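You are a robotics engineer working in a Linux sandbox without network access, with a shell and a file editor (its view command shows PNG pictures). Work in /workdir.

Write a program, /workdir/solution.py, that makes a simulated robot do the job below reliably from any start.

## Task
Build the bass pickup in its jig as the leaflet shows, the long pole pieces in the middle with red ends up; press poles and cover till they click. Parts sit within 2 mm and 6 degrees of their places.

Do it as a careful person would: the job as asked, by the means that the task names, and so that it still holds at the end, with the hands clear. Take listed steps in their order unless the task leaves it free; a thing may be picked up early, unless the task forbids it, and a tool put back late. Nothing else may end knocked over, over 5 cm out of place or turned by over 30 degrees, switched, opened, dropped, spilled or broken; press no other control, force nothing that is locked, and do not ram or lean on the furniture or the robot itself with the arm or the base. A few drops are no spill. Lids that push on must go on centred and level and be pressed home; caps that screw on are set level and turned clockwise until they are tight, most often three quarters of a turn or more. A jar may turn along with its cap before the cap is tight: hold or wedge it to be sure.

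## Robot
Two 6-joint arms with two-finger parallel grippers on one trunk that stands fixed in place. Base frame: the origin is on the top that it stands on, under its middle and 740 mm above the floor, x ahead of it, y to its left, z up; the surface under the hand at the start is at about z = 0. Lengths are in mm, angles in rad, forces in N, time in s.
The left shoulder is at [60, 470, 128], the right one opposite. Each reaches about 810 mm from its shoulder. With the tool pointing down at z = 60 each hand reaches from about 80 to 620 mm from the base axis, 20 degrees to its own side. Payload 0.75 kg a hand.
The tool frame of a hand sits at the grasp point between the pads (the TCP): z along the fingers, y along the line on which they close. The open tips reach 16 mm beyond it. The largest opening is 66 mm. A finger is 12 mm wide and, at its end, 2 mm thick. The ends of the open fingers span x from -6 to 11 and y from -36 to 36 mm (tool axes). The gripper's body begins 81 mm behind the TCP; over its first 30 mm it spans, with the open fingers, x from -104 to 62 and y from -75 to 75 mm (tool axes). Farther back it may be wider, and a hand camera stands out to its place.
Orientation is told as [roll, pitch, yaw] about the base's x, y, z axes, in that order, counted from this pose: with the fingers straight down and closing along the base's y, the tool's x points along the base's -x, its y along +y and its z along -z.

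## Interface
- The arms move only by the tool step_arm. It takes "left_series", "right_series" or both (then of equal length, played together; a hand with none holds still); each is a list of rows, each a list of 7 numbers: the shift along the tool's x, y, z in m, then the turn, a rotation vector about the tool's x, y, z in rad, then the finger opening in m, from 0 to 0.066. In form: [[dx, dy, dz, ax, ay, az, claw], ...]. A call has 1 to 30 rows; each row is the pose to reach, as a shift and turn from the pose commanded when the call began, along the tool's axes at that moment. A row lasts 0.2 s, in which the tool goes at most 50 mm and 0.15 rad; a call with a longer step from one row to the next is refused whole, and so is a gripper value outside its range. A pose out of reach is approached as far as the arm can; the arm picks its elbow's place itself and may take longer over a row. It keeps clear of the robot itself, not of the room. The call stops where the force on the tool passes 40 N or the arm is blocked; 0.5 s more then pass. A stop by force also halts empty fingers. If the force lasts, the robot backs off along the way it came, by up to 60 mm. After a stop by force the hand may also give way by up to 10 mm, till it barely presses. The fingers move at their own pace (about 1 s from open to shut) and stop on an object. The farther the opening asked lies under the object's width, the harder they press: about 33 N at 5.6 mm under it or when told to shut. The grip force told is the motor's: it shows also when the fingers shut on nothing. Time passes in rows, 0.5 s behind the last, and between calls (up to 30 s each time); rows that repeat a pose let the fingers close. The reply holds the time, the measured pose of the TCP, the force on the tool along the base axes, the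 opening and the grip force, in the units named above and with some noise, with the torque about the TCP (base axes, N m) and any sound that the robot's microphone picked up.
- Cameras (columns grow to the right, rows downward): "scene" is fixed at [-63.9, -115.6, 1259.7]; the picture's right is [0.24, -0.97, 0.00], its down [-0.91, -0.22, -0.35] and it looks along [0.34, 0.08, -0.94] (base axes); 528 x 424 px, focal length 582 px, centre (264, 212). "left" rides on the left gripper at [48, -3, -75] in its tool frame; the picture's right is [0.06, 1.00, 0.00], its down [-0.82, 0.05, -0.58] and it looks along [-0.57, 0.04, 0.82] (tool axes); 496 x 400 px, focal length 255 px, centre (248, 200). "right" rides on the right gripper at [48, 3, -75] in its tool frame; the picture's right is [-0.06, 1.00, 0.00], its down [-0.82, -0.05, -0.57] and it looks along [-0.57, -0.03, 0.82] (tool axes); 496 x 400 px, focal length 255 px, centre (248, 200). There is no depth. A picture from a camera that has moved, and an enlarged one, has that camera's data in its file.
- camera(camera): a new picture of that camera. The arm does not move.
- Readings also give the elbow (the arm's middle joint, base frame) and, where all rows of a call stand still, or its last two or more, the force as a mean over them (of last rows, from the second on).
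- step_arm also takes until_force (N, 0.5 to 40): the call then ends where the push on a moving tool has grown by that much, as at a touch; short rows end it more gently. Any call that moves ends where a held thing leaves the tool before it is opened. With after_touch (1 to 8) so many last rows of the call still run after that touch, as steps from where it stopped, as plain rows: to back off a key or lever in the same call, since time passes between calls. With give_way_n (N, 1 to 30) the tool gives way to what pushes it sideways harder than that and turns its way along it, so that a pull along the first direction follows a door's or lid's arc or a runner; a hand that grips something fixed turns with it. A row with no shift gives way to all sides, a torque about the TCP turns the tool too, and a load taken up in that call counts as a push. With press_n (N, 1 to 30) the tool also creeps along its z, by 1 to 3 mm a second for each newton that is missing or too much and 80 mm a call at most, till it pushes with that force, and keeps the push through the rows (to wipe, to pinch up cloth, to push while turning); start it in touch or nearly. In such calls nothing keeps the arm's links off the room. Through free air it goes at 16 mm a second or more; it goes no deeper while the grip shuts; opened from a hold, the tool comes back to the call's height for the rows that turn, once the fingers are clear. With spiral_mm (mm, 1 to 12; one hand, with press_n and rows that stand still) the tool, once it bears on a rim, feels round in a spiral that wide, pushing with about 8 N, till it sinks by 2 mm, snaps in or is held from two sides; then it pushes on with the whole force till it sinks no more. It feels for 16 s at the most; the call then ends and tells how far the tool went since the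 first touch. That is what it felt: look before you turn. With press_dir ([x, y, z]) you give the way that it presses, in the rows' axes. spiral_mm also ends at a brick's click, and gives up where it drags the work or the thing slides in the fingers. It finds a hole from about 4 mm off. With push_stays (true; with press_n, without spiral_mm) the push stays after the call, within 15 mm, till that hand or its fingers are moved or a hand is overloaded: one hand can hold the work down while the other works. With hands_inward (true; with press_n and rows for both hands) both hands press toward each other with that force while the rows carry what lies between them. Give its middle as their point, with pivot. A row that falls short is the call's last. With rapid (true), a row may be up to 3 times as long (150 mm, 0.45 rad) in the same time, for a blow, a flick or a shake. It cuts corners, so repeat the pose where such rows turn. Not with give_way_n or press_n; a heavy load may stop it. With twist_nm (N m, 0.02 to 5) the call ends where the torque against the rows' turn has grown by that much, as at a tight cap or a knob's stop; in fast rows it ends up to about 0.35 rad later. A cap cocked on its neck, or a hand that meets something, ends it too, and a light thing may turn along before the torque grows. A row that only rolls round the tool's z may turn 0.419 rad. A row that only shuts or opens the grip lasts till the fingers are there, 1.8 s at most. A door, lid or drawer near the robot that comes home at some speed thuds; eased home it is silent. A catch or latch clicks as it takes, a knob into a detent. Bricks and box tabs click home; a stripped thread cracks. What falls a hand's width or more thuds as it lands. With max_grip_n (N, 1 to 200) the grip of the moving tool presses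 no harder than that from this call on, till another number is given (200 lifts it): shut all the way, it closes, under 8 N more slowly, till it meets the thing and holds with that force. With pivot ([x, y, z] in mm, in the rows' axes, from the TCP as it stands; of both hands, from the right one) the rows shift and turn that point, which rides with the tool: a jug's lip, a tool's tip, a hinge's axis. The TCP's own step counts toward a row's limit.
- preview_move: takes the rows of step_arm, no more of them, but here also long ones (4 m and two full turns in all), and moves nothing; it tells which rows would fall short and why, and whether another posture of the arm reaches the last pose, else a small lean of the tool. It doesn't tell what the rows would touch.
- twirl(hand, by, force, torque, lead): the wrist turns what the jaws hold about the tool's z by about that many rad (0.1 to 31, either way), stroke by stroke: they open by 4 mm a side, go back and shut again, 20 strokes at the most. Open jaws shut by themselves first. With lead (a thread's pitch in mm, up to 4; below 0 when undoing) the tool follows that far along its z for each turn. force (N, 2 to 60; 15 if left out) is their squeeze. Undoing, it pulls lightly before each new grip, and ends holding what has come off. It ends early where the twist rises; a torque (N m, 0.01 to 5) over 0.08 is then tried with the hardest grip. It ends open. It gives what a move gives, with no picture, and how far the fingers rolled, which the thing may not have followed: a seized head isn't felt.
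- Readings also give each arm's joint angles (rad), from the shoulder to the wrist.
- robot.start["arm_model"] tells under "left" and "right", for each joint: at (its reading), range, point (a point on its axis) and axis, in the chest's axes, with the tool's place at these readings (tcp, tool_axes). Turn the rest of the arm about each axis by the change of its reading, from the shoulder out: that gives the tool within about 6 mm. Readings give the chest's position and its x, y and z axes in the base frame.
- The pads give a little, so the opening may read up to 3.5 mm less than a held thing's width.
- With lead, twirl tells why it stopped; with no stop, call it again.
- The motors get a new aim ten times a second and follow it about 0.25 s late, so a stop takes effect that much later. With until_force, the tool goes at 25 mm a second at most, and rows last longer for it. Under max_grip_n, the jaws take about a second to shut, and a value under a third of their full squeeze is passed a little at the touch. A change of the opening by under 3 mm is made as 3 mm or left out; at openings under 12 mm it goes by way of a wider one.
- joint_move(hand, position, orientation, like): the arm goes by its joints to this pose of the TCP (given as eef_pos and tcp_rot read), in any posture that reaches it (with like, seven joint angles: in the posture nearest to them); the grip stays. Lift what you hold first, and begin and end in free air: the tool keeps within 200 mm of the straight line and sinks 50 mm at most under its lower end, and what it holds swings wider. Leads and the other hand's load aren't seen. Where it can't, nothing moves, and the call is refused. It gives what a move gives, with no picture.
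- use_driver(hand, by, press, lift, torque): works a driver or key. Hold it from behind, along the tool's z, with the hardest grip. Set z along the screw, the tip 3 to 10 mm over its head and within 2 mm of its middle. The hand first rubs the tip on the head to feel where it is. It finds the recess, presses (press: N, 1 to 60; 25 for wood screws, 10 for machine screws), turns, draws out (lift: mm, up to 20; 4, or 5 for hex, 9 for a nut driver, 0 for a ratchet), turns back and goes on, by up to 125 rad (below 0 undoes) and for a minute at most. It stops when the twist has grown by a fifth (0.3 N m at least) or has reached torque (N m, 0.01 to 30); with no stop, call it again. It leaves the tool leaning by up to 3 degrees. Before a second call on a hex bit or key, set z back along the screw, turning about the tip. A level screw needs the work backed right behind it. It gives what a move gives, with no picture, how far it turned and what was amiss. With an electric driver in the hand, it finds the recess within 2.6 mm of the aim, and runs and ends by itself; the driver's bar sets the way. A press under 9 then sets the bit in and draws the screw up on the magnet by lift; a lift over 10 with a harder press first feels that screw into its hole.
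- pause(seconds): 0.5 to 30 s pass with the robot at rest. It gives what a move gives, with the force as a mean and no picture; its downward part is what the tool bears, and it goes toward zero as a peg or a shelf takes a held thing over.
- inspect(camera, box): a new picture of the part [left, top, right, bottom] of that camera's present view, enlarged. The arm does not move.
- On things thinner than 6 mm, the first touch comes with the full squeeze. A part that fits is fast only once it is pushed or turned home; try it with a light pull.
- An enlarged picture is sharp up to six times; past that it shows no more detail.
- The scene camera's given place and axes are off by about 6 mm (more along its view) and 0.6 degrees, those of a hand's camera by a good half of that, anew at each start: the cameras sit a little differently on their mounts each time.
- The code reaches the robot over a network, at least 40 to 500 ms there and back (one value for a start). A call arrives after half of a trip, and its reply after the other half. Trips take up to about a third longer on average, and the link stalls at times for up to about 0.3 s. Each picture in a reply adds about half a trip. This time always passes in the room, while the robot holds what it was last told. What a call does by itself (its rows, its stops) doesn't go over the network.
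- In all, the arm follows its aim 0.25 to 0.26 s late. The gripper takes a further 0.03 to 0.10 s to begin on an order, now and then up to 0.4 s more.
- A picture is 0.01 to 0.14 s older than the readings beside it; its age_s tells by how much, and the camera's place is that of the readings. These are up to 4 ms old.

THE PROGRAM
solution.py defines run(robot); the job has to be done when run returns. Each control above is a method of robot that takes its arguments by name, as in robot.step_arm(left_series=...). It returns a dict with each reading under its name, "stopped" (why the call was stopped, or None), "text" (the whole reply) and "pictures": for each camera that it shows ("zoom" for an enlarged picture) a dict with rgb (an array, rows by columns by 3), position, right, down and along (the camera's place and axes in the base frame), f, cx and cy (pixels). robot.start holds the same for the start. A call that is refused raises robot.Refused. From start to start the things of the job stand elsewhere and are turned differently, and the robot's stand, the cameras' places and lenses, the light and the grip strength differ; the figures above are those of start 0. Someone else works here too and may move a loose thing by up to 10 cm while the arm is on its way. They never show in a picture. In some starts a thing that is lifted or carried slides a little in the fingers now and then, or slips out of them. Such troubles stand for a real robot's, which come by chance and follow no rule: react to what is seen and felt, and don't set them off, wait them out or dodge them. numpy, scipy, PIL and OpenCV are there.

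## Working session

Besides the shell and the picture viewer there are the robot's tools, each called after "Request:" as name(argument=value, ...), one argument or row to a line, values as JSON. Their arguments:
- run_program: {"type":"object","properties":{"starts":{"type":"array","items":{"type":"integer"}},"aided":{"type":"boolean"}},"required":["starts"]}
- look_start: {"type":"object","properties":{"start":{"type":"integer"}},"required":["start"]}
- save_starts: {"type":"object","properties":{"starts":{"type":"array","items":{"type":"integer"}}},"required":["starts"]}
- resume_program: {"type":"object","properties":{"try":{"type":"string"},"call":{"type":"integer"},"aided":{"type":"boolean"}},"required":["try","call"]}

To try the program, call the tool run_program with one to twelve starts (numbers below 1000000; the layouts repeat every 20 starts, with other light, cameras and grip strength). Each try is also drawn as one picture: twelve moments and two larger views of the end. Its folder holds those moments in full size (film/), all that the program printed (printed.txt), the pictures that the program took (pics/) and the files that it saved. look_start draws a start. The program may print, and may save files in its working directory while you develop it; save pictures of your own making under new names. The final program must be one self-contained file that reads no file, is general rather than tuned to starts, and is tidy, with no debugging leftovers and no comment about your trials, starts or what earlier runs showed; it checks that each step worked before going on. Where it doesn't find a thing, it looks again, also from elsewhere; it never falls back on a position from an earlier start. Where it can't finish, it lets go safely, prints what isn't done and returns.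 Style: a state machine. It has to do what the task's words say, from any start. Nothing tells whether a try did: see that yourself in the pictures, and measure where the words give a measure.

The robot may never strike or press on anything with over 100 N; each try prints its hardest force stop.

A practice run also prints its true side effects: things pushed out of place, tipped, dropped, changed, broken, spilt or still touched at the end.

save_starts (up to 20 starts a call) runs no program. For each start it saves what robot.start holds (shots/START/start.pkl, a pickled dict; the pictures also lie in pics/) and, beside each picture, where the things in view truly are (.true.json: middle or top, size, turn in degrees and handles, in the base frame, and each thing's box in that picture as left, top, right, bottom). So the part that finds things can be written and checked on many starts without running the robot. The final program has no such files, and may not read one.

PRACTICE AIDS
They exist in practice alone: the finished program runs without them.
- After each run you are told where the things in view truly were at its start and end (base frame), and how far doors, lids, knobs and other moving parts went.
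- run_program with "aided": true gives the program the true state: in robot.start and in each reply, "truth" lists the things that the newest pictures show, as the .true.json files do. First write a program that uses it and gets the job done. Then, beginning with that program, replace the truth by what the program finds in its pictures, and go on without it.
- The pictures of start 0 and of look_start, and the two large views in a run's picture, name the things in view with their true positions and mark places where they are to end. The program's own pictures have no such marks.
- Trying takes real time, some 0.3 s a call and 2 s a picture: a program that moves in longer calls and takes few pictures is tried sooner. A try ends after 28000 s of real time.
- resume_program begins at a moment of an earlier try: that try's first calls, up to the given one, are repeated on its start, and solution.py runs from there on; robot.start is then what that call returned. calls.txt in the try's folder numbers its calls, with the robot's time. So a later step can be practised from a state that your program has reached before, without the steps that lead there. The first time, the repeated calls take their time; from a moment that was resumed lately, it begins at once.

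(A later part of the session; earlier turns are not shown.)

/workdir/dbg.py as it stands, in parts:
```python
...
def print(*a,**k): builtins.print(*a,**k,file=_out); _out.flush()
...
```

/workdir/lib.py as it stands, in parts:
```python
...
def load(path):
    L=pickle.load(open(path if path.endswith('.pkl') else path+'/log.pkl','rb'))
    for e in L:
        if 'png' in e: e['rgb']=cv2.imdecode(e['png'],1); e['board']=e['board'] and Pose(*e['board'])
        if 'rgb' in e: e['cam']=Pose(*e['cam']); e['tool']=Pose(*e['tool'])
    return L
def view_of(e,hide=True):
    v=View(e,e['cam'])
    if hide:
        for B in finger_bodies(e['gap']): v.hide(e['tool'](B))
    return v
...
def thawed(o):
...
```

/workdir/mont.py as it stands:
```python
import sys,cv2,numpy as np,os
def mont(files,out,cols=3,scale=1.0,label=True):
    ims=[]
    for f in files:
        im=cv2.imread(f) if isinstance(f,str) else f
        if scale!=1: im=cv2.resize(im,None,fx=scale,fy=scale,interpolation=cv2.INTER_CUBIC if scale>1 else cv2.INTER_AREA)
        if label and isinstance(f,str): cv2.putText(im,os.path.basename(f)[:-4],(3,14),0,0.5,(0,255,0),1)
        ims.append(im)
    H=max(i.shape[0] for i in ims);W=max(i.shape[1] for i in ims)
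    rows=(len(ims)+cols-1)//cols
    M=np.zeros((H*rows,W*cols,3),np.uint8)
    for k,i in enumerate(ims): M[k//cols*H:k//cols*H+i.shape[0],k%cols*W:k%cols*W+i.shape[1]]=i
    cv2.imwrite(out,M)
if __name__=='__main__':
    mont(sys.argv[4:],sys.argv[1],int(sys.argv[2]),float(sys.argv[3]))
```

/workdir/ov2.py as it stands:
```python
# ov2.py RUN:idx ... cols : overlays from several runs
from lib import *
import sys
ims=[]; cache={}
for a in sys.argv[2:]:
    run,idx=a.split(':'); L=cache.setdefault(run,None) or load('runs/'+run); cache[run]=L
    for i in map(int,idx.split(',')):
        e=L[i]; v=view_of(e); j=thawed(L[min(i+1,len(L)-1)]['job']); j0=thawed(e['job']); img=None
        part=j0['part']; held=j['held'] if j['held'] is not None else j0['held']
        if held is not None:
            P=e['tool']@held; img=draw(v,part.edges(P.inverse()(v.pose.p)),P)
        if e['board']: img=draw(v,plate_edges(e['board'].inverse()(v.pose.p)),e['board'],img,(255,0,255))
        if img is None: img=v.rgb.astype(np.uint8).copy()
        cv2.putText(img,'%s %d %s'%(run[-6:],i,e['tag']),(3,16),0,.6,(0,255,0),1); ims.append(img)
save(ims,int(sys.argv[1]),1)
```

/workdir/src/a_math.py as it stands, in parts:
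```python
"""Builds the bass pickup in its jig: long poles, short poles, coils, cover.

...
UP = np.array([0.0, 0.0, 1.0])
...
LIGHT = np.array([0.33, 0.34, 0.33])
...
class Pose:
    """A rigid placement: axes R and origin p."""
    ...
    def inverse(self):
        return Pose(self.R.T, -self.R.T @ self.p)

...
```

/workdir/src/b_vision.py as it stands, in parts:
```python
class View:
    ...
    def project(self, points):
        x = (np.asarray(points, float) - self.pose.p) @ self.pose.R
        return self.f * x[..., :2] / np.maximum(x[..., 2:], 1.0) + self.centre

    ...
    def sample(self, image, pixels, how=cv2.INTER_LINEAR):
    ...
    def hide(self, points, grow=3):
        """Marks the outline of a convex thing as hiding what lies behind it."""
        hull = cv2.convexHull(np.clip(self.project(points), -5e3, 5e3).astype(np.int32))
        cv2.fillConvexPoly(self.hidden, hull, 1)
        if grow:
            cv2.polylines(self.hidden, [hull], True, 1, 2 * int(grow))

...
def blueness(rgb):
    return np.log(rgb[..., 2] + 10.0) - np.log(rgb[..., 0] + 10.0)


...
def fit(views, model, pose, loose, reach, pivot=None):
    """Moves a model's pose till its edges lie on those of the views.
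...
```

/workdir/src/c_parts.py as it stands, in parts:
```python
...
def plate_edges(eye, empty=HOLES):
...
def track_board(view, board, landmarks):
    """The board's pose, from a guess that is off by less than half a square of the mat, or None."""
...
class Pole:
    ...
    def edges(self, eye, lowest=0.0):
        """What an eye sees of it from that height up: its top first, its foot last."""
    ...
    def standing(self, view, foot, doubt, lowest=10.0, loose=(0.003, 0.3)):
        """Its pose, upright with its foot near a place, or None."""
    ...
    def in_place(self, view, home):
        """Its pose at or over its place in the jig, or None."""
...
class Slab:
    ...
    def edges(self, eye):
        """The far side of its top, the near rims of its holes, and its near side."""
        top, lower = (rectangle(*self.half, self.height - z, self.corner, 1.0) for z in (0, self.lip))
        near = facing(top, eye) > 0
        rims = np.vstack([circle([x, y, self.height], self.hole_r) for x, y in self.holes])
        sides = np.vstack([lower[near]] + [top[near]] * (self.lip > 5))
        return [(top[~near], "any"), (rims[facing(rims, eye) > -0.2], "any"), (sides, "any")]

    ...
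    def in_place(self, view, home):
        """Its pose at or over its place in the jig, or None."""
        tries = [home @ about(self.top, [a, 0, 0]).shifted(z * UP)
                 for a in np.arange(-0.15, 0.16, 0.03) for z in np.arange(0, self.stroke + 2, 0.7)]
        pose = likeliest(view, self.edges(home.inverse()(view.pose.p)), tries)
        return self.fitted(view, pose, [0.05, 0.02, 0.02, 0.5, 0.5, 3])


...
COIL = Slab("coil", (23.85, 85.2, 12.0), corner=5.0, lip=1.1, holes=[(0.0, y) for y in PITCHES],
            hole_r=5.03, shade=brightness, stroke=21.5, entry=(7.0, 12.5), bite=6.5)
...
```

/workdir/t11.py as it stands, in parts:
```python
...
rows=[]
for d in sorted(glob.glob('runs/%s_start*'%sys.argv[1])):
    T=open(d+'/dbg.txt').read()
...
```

View /workdir/tmp/m.png

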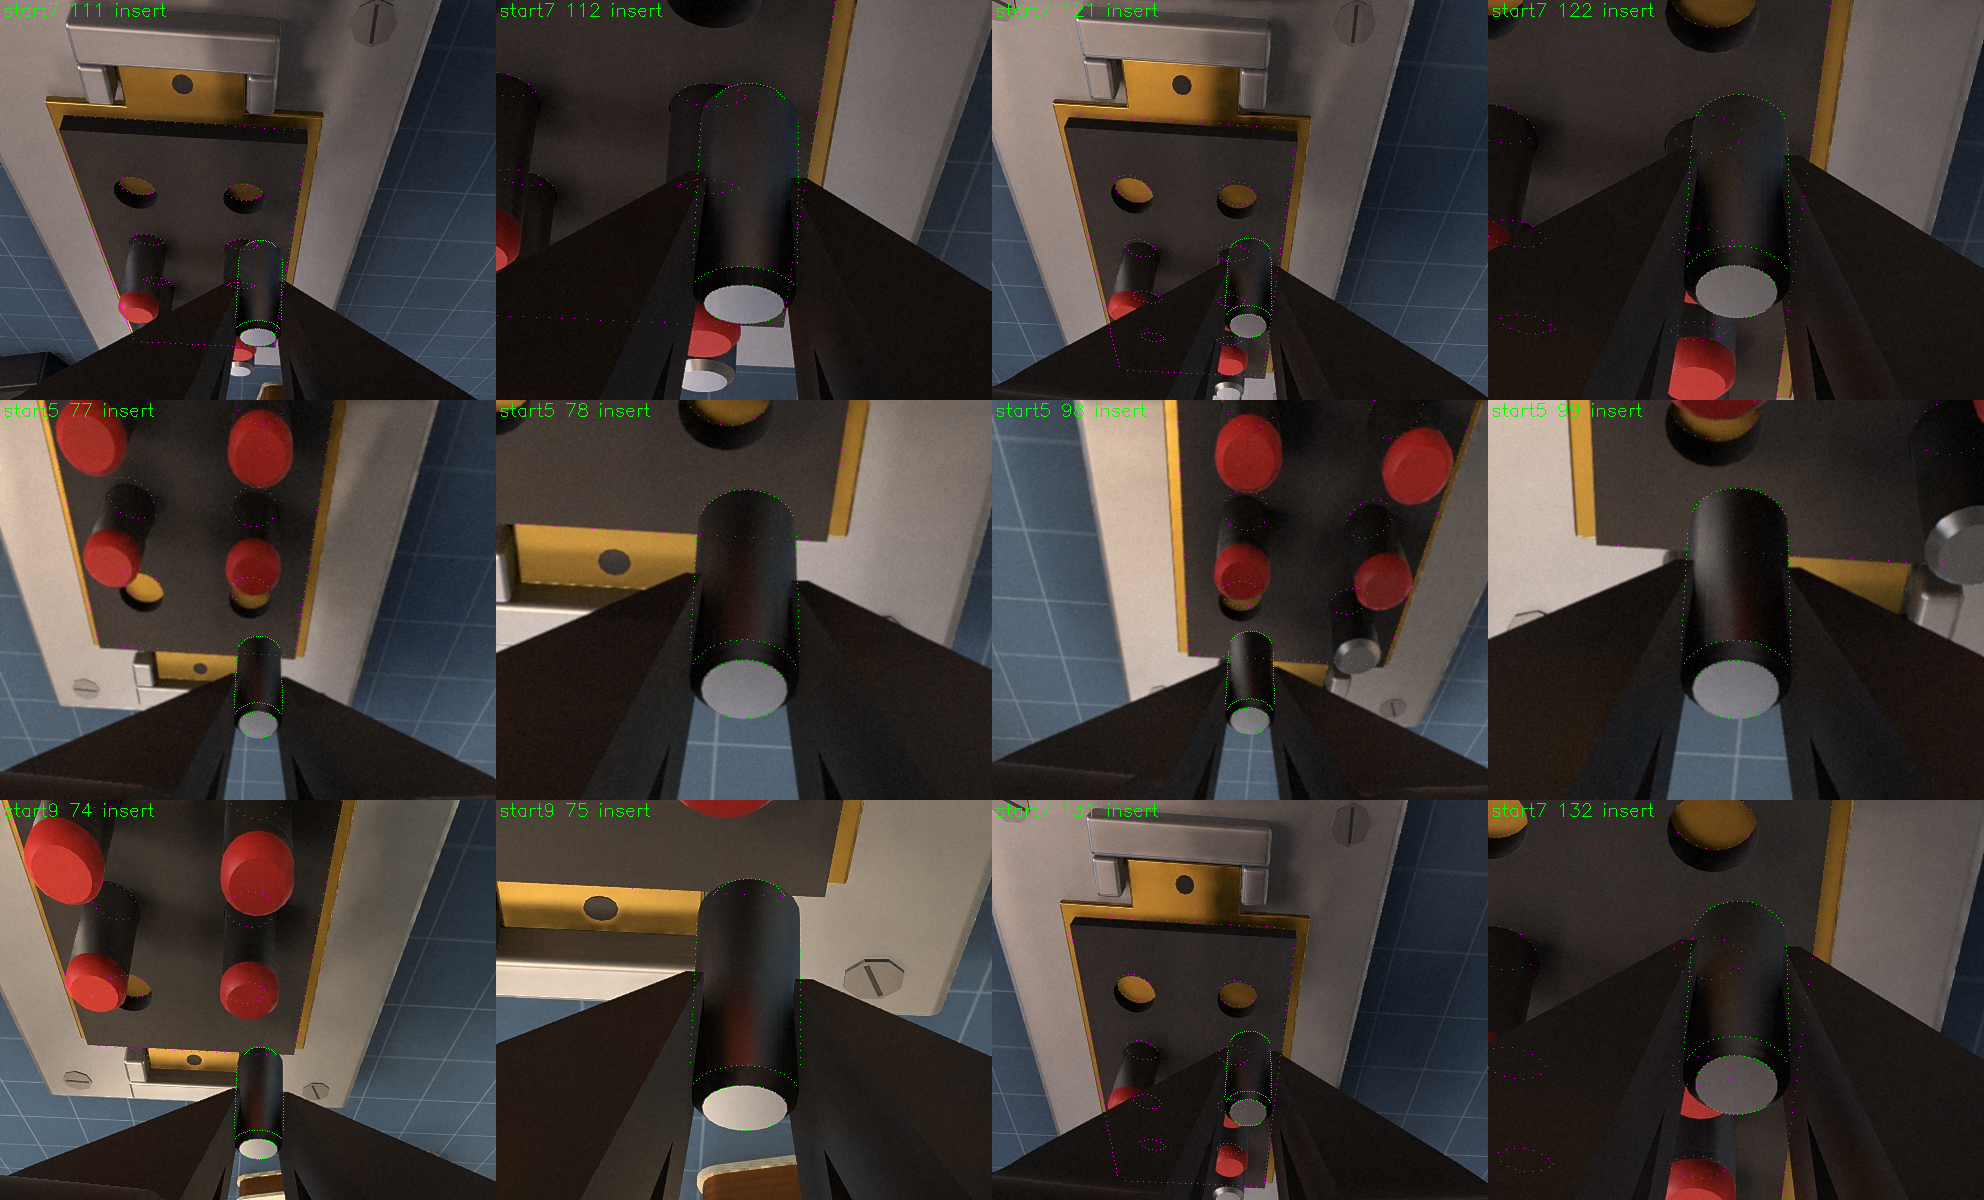

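```bash
cd /workdir && cat > t12.py <<'E'
# apparent height error of poles standing in the rack / seated, by start
from lib import *
import sys,glob
for d in sorted(glob.glob('runs/%s_start*'%sys.argv[1]),key=lambda d:int(d.split('start')[1])):
    L=load(d); out={'long pole':[],'short pole':[]}; out2={'long pole':[],'short pole':[]}
    for i,e in enumerate(L[:-1]):
        j=thawed(e['job']); part=j['part']
        if not isinstance(part,Pole) or e['f']<900: continue
        v=view_of(e)
        if e['tag']=='take' and j['held'] is None:
            p=part.standing(v,j['found'].p*[1,1,0]+12*UP,5,loose=(0.003,5))
            if p is not None:
                p,t=fit([v],lambda eye:part.edges(eye,10),p,[.003,.003,1e-4,9,9,9],0.4,part.top)
                out[part.name].append(p.p[2]-12)
        if e['tag']=='check' and L[i+1]['tag']!='press':
            home=e['board']@Pose(p=j['place']); p=part.in_place(v,home)
            if p is not None:
                p,t=fit([v],lambda eye:part.edges(eye,10),p,[.003,.003,1e-4,9,9,9],0.4,part.top)
                out2[part.name].append(home.inverse()(p.p)[1:])
    print(d.split('start')[1].rjust(2),'rack',*[np.array(x).round(1) for x in out.values()],'seated z',*[np.array(x).reshape(-1,2)[:,1].round(1) for x in out2.values()],'y',*[np.array(x).reshape(-1,2)[:,0].round(1) for x in out2.values()])
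E
python3 t12.py 029
```

```text
 0 rack [0.5 0.8 0.8 0.9] [] seated z [-0.4  0.9  0.7] [] y [0.2 1.2 0.9] []
  standing tally [[15, 20], [0, 16], [0, 24], [13, 16], [0, 0]] 
  standing tally [[16, 20], [0, 16], [0, 24], [15, 16], [0, 0]] 
 1 rack [0.8 2.1 0.8 1.3] [1.9 1.8 1.6] seated z [-0.5  0.  -0.3  0.5] [0.1 0.5 0.5 0.7] y [0.  0.1 0.4 0.3] [-0.2  0.3 -0.1 -0.2]
 2 rack [-0.1  1.1  0.1 -0.1] [1.5 1.3 0.5 0.6] seated z [-0.   0.5  0.6  0.7] [0.6 0.6 1.  1.3] y [0.7 0.8 1.  1. ] [1.  0.4 0.4 0.7]
 4 rack [-0.1  1.   0.1  0.2] [0.8 1.5 0.8 0.8] seated z [0.1 1.1 0.2 0.9] [0.5 0.7 0.4 1. ] y [0.4 1.1 0.5 0.9] [ 0.7  0.9 -0.1  0.5]
  standing tally [[18, 20], [5, 16], [24, 24], [23, 28], [0, 0]] 
 5 rack [-0.7  1.7 -0.1  0.7  0.9] [3.7 3.8 1.1] seated z [-0.1 -0.4 -0.6 -0.2] [1.2 1.2] y [ 0.  -0.  -0.1 -0.1] [0.2 0.1]
 6 rack [ 0.4  0.9  0.  -0.2] [ 1.   0.8  0.4 -0.1] seated z [0.3 0.7 0.1 0.6] [0.4 1.  0.6 1.2] y [0.5 0.7 0.6 0.8] [0.8 0.6 0.3 0.5]
 7 rack [1.1 1.5 1.6 1.4] [2.7 1.8 1.4 1.8] seated z [0.  0.4 0.6 0.6] [0.7 1.1 0.6 0.9] y [0.7 0.9 0.8 1. ] [ 1.3  0.9 -0.2  0.6]
 8 rack [-0.9 -0.3  1.   0.4] [0.9 0.6 0.6 1.2 1.4] seated z [0.2 0.4 0.4 0.7] [0.7 0.6 0.8 1. ] y [0.6 1.1 0.8 1.3] [1.  0.9 0.8 0.8]
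 9 rack [-0.1  0.4  0.3  0.7] [2.] seated z [0.1 0.2 0.3 0.6] [] y [0.5 0.9 0.7 0.9] []
14 rack [-1.2 -0.2 -0.8  0.2] [0.8 1.3 0.7 0.2] seated z [1.1 1.1 1.2 0.8] [1.1 1.2 1.7 1.4] y [1.5 1.6 1.5 1.3] [1.3 1.5 1.2 1.1]
```

```bash
cd /workdir && awk '/PART 8/,0' runs/029_start2/dbg.txt | sed 's/askew \(0.[0-9]*\) .* IN/\1 IN/' | cut -c1-200; grep -h "no fix" runs/029_start*/dbg.txt | cut -c1-70 | awk '!s[$0]++' | awk 'NR%2==1' | head -30; python3 - <<'E'
import json,glob,numpy as np
for k in range(20):
    T=json.load(open(glob.glob('/workdir/shots/%d/pics/*scene*.true.json'%k)[0]))['things']
    P=[t for t in T if t['name']=='pickup baseplate'][0]['centre']
    print(k,P[:2],[(t['name'][7:],int(t['centre'][0]-P[0]),int(t['centre'][1]-P[1]),int(t['centre'][2]),int(t['yaw']),t['tilt']) for t in T if t['name'] in('pickup coil','pickup cover')],[(t['name'][:14],t['centre'][:2]) for t in T if 'pickup' not in t['name'] and 'pole' not in t['name']])
E
```

```text
PART 8 coil #129 t582
 fix right [ 4.46  1.89 -0.3 ] #130 t589
 hold right cost 0.2 lean -0.00 [0.  0.  5.5] at [  81.07 -215.32   10.79] tilt 1.7
 grasp [ 0.06 -0.13  0.  ] -0.3 #132 t599
  slid [ 0.79 -0.03  0.14] -0.9 #133 t614
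 hover [-0.53  2.87  0.  ] 18.6 askew 0.030 #135 t619
 aim [ 0.18 -0.48] 1.2 0.008 IN 13.3 [-0.2  -0.46] [3.6 6.7 3.9]  #137 t623
 placed [-0.27 -0.18  0.24] tilt 0.3 #139 t649
PART 9 coil #139 t649
 no fix [[0, 0], [0, 0], [5, 317], [309, 337]] #140 t652
 hold right cost 10.5 lean -0.00 [0.  0.  5.5] at [ 177.86 -158.8    -1.45] tilt 1.3
 hold right cost 9.6 lean -0.00 [0.  0.  5.5] at [ 177.68 -158.78   -0.85] tilt 1.1
 hold right cost 9.6 lean -0.00 [0.  0.  5.5] at [ 177.74 -158.95   -0.74] tilt 1.2
 hold right cost 9.9 lean -0.00 [0.  0.  5.5] at [ 177.63 -158.93   -1.37] tilt 1.3
 hold right cost 9.4 lean -0.00 [0.  0.  5.5] at [ 177.46 -158.96   -0.93] tilt 1.2
 hold right cost 9.8 lean -0.00 [0.  0.  5.5] at [ 177.65 -159.03   -1.35] tilt 1.2
 hold right cost 9.6 lean -0.00 [0.  0.  5.5] at [ 177.52 -159.15   -1.23] tilt 1.3
 hold right cost 9.5 lean -0.00 [0.  0.  5.5] at [ 177.55 -159.14   -0.97] tilt 1.2
TROUBLE too many tries to find a coil ['find'] #163 t836
 no fix [[22, 66], [15, 15], [177, 202], [165, 173]] #65 t274
 no fix [[16, 56], [15, 15], [184, 196], [162, 170]] #94 t416
 no fix [[13, 57], [15, 15], [177, 199], [160, 166]] #106 t471
 no fix [[32, 99], [13, 16], [182, 208], [166, 196]] #116 t524
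 no fix [[11, 55], [0, 0], [176, 210], [159, 163]] #118 t527
 no fix [[0, 0], [0, 0], [5, 317], [309, 337]] #140 t652
 no fix [[33, 80], [12, 15], [119, 126], [100, 107]] #124 t935
 no fix [[31, 79], [13, 16], [116, 122], [99, 104]] #127 t973
 no fix [[26, 71], [11, 14], [103, 110], [97, 103]] #129 t981
 no fix [[31, 81], [13, 16], [115, 125], [102, 105]] #130 t1011
 no fix [[27, 71], [12, 14], [98, 109], [94, 105]] #132 t1020
 no fix [[28, 79], [12, 15], [111, 124], [99, 105]] #133 t1047
 no fix [[23, 65], [0, 0], [189, 208], [184, 197]] #113 t644
 no fix [[6, 49], [0, 0], [142, 142], [138, 139]] #175 t934
 no fix [[14, 49], [0, 0], [141, 149], [138, 140]] #131 t849
 no fix [[0, 0], [0, 0], [1, 279], [271, 286]] #133 t854
0 [345.0, -50.0] [('coil', 48, -90, 18, -3, 0), ('coil', 141, -173, 18, -98, 0), ('cover', -134, -82, 18, -89, 17)] [('tour t-shirt', [364.0, 436.0])]
1 [345.0, -50.0] [('coil', 110, 58, 18, -61, 0), ('coil', 104, -49, 18, -15, 0), ('cover', -119, -131, 22, -127, 0)] [('tour t-shirt', [364.0, 436.0])]
2 [345.0, -50.0] [('coil', 81, -215, 18, 57, 0), ('coil', 177, -159, 6, 91, 0), ('cover', -118, -187, 22, 59, 0)] [('tour t-shirt', [364.0, 436.0])]
3 [345.0, -50.0] [('coil', 79, -129, 18, -121, 0), ('coil', 84, 17, 18, 65, 0), ('cover', -131, -146, 20, -143, 11)] [('tour t-shirt', [364.0, 436.0]), ('orange patch p', [328.0, -489.0])]
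4 [345.0, -50.0] [('coil', 97, -130, 18, -105, 0), ('coil', 104, 21, 18, 97, 0), ('cover', -123, -151, 21, -150, 12)] [('tour t-shirt', [364.0, 436.0]), ('orange patch p', [328.0, -489.0])]
5 [345.0, 0.0] [('coil', 107, 27, 18, 11, 0), ('coil', 123, -190, 18, 105, 0), ('cover', -140, -116, 18, 111, 11)] [('tour t-shirt', [364.0, 486.0]), ('orange patch p', [328.0, -439.0])]
6 [345.0, -50.0] [('coil', 105, -23, 18, -48, 0), ('coil', 96, -159, 18, -10, 0), ('cover', -134, -186, 19, -77, 14)] [('tour t-shirt', [364.0, 436.0]), ('orange patch p', [328.0, -489.0])]
7 [345.0, -50.0] [('coil', 136, 60, 18, -11, 0), ('coil', 33, -165, 18, -95, 0), ('cover', -87, -152, 22, 108, 0)] [('tour t-shirt', [364.0, 436.0])]
8 [295.0, -100.0] [('coil', 35, -208, 18, -49, 0), ('coil', 135, -68, 18, 143, 0)] [('tour t-shirt', [314.0, 386.0])]
9 [345.0, -50.0] [('coil', 56, -142, 18, 20, 0), ('coil', 132, 55, 18, -169, 0), ('cover', -79, -234, 22, 180, 0)] [('tour t-shirt', [364.0, 436.0]), ('orange patch p', [328.0, -489.0])]
10 [345.0, -50.0] [('coil', 142, -83, 18, 127, 0), ('coil', 123, 140, 18, 100, 0), ('cover', -117, -124, 22, -169, 0)] [('tour t-shirt', [364.0, 436.0]), ('orange patch p', [328.0, -489.0])]
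11 [345.0, -50.0] [('coil', 41, -159, 18, -78, 0), ('coil', 98, 20, 18, 90, 0), ('cover', -108, -228, 22, -21, 0)] [('tour t-shirt', [364.0, 436.0]), ('orange patch p', [328.0, -489.0])]
12 [345.0, -50.0] [('coil', 120, -198, 18, 59, 0), ('coil', 120, -51, 18, 96, 0), ('cover', -150, -164, 16, -84, 13)] [('tour t-shirt', [364.0, 436.0]), ('orange patch p', [328.0, -489.0])]
13 [345.0, -50.0] [('coil', 118, 67, 18, 123, 0), ('coil', 33, -165, 18, -95, 0), ('cover', -118, -120, 22, 89, 0)] [('tour t-shirt', [364.0, 436.0])]
14 [345.0, -50.0] [('coil', 138, 146, 18, 126, 0), ('coil', 144, -48, 18, -48, 0), ('cover', -84, -254, 22, -102, 0)] [('tour t-shirt', [364.0, 436.0])]
15 [345.0, -50.0] [('coil', 149, -72, 18, 81, 0), ('coil', 33, -165, 18, -95, 0), ('cover', -73, -143, 22, 13, 0)] [('tour t-shirt', [364.0, 436.0])]
16 [345.0, -50.0] [('coil', 134, -114, 18, -103, 0), ('coil', 58, -201, 18, -46, 0), ('cover', -104, -107, 22, -152, 0)] [('tour t-shirt', [364.0, 436.0])]
17 [345.0, -50.0] [('coil', 126, -92, 18, -133, 0), ('coil', 103, -211, 18, 12, 0), ('cover', -140, -195, 17, 88, 14)] [('tour t-shirt', [364.0, 436.0])]
18 [295.0, -100.0] [('coil', 137, -26, 18, -110, 0), ('coil', 63, -209, 18, -153, 0), ('cover', -60, -267, 20, -88, 13)] [('tour t-shirt', [314.0, 386.0])]
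19 [345.0, -50.0] [('coil', 96, -82, 18, 126, 0), ('coil', 119, 37, 18, -157, 0), ('cover', -46, -197, 22, -112, 0)] [('tour t-shirt', [364.0, 436.0]), ('orange patch p', [328.0, -489.0])]
```

```bash
cd /workdir && python3 ov2.py 4 029_start2:139,140,141,144 029_start7:160,161,162,163
```

```text
(no output)
```

View /workdir/tmp/m.png

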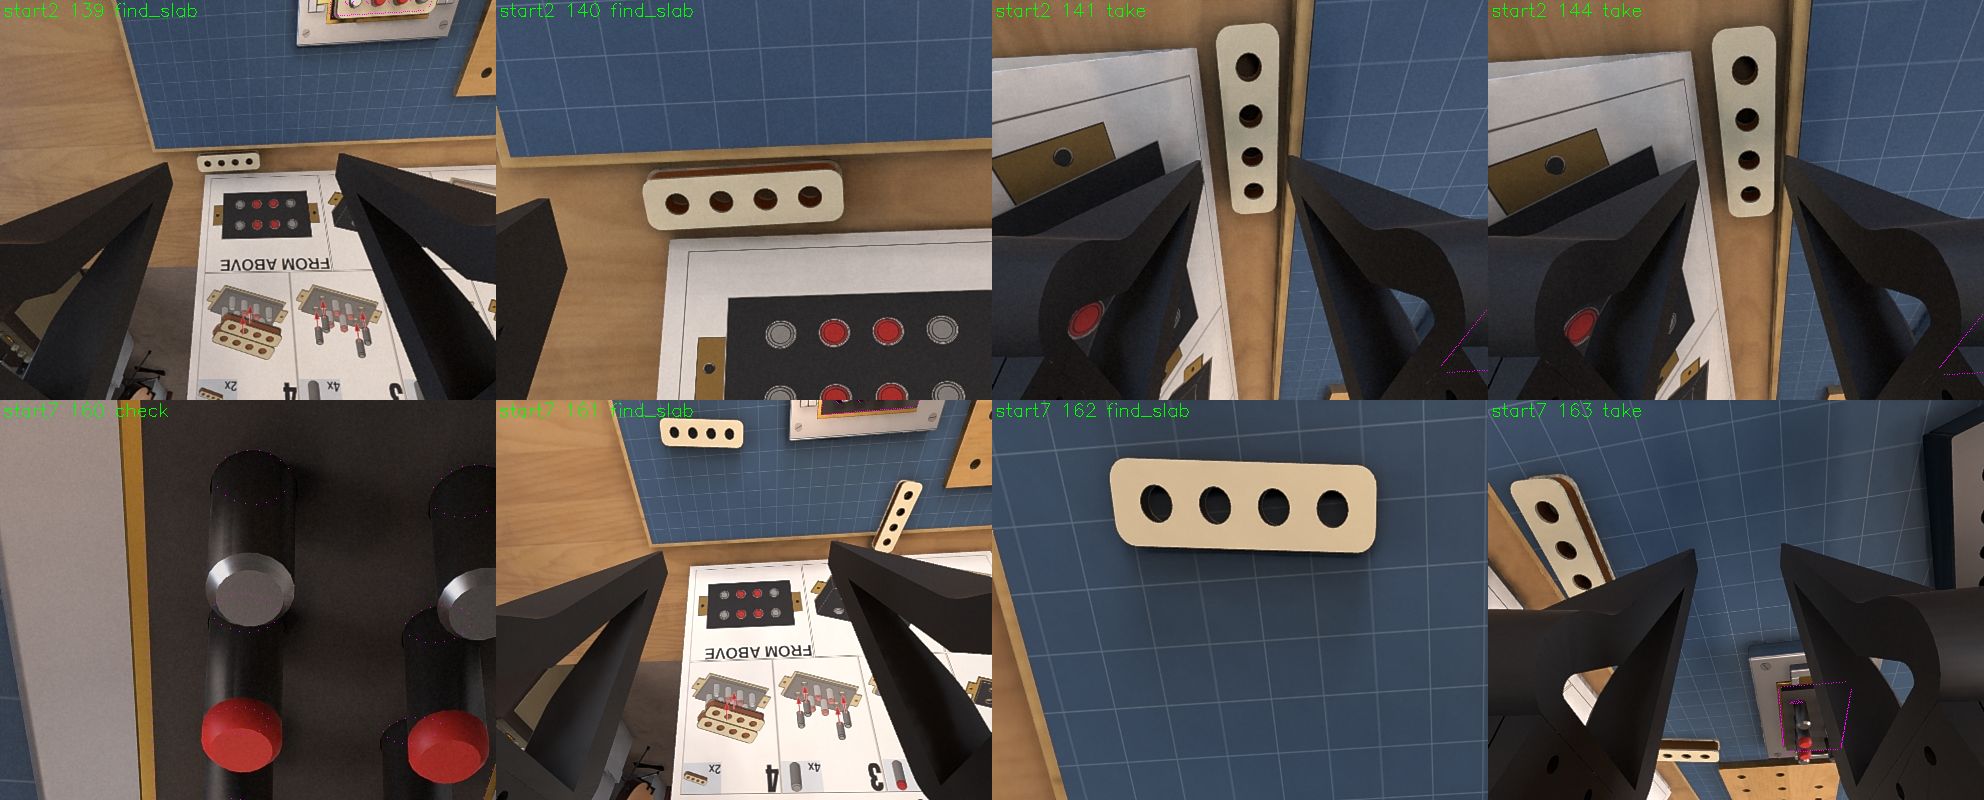

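```bash
cd /workdir && cat > t13.py <<'E'
from lib import *
import sys,glob
# grid-only vs full lock in slab phase; free-air force at rack; top brightness of placed slabs
D=[];F=[]
for d in sorted(glob.glob('runs/029_start*')):
    L=load(d); M=pickle.load(open(d+'/moves.pkl','rb'))
    F.append((d[-2:],[round(float(np.percentile([m['f'][2] for m in M if m['tag']=='take' and m['side']==s and m['gap']>20 and m['n']==1] or [0],98)),1) for s in('left','right')],[round(float(max([m['read'][2]-m['cmd'][2] for m in M if m['tag']=='take' and m['side']==s and m['gap']>20 and m['n']==1] or [0])),1) for s in('left','right')]))
    for i,e in enumerate(L):
        j=thawed(e['job']); part=j['part']
        if not isinstance(part,Slab) or e['f']>300 or e['tag'] not in('carry','insert','check'): continue
        v=view_of(e); B=e['board']
        if e['tag']=='check' and L[i-1]['tag']=='check':
            home=B@Pose(p=j['place']); P=home(np.array([[x,y,part.height] for x in ((-8.5,8.5) if part is COIL else (-22,0,22)) for y in (-19,0,19)]))
            mat=np.median((v.soft@LIGHT)[blueness(v.soft)>0.3])
            print(d[-2:],part.name,'top %.0f mat %.0f median %.0f'%(np.median(v.sample(v.soft,v.project(P))@LIGHT),mat,np.median(v.soft@LIGHT)),end=' | ')
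        if e['tag']=='check': continue
        for p,pl in j['built']: v.hide(B(p.body+pl))
        if j['held'] is not None: v.hide((e['tool']@j['held'])(part.body))
        a=track_board(v,B,lambda eye:plate_edges(eye,[])); b=track_board(v,B,lambda eye:[(x[:0],c) for x,c in plate_edges(eye,[])])
        if a and b: D.append(np.r_[a([0,0,54])-b([0,0,54])])
        else: print('fail',d,i,a is None,b is None)
D=np.array(D); print('\n',len(D),D.mean(0),D.std(0),np.abs(D).max(0)); print(F)
E
python3 t13.py | grep -v "no fix"; python3 - <<'E'
import pickle,numpy as np
s=pickle.load(open('/workdir/shots/0/start.pkl','rb')); print(np.round(s['arm_model']['left']['range'],2).tolist())
E
```

```text
t1 coil top 152 mat 84 median 72 | t1 coil top 167 mat 89 median 80 | t1 cover top 38 mat 81 median 73 | t2 coil top 131 mat 74 median 67 | t4 coil top 128 mat 69 median 57 | t4 coil top 142 mat 74 median 63 | t6 coil top 148 mat 85 median 69 | t6 coil top 145 mat 82 median 74 | t6 cover top 35 mat 84 median 76 | t7 coil top 151 mat 75 median 64 | t7 coil top 148 mat 71 median 67 | t8 coil top 148 mat 86 median 77 | t8 coil top 144 mat 81 median 74 | t8 cover top 33 mat 76 median 69 | 
 67 [ 0.01 -0.04  0.01] [0.2  0.16 0.04] [0.46 0.46 0.13]
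[('t0', [6.2, 0.0], [7.3, 0.0]), ('t1', [6.4, 6.6], [8.1, 10.0]), ('14', [6.6, 0.0], [9.6, 0.0]), ('t2', [6.5, 20.0], [9.7, 18.4]), ('t4', [6.6, 5.4], [9.8, 7.1]), ('t5', [6.5, 0.0], [7.3, 0.0]), ('t6', [6.5, 7.5], [8.1, 8.1]), ('t7', [6.5, 5.9], [9.4, 8.1]), ('t8', [6.2, 6.7], [10.4, 6.6]), ('t9', [6.9, 0.0], [8.7, 0.0])]
[[-3.05, 3.05], [-1.82, 1.22], [0.0, 0.0], [0.03, 3.11], [-3.05, 3.05], [-1.83, 2.2], [-3.05, 3.05]]
```

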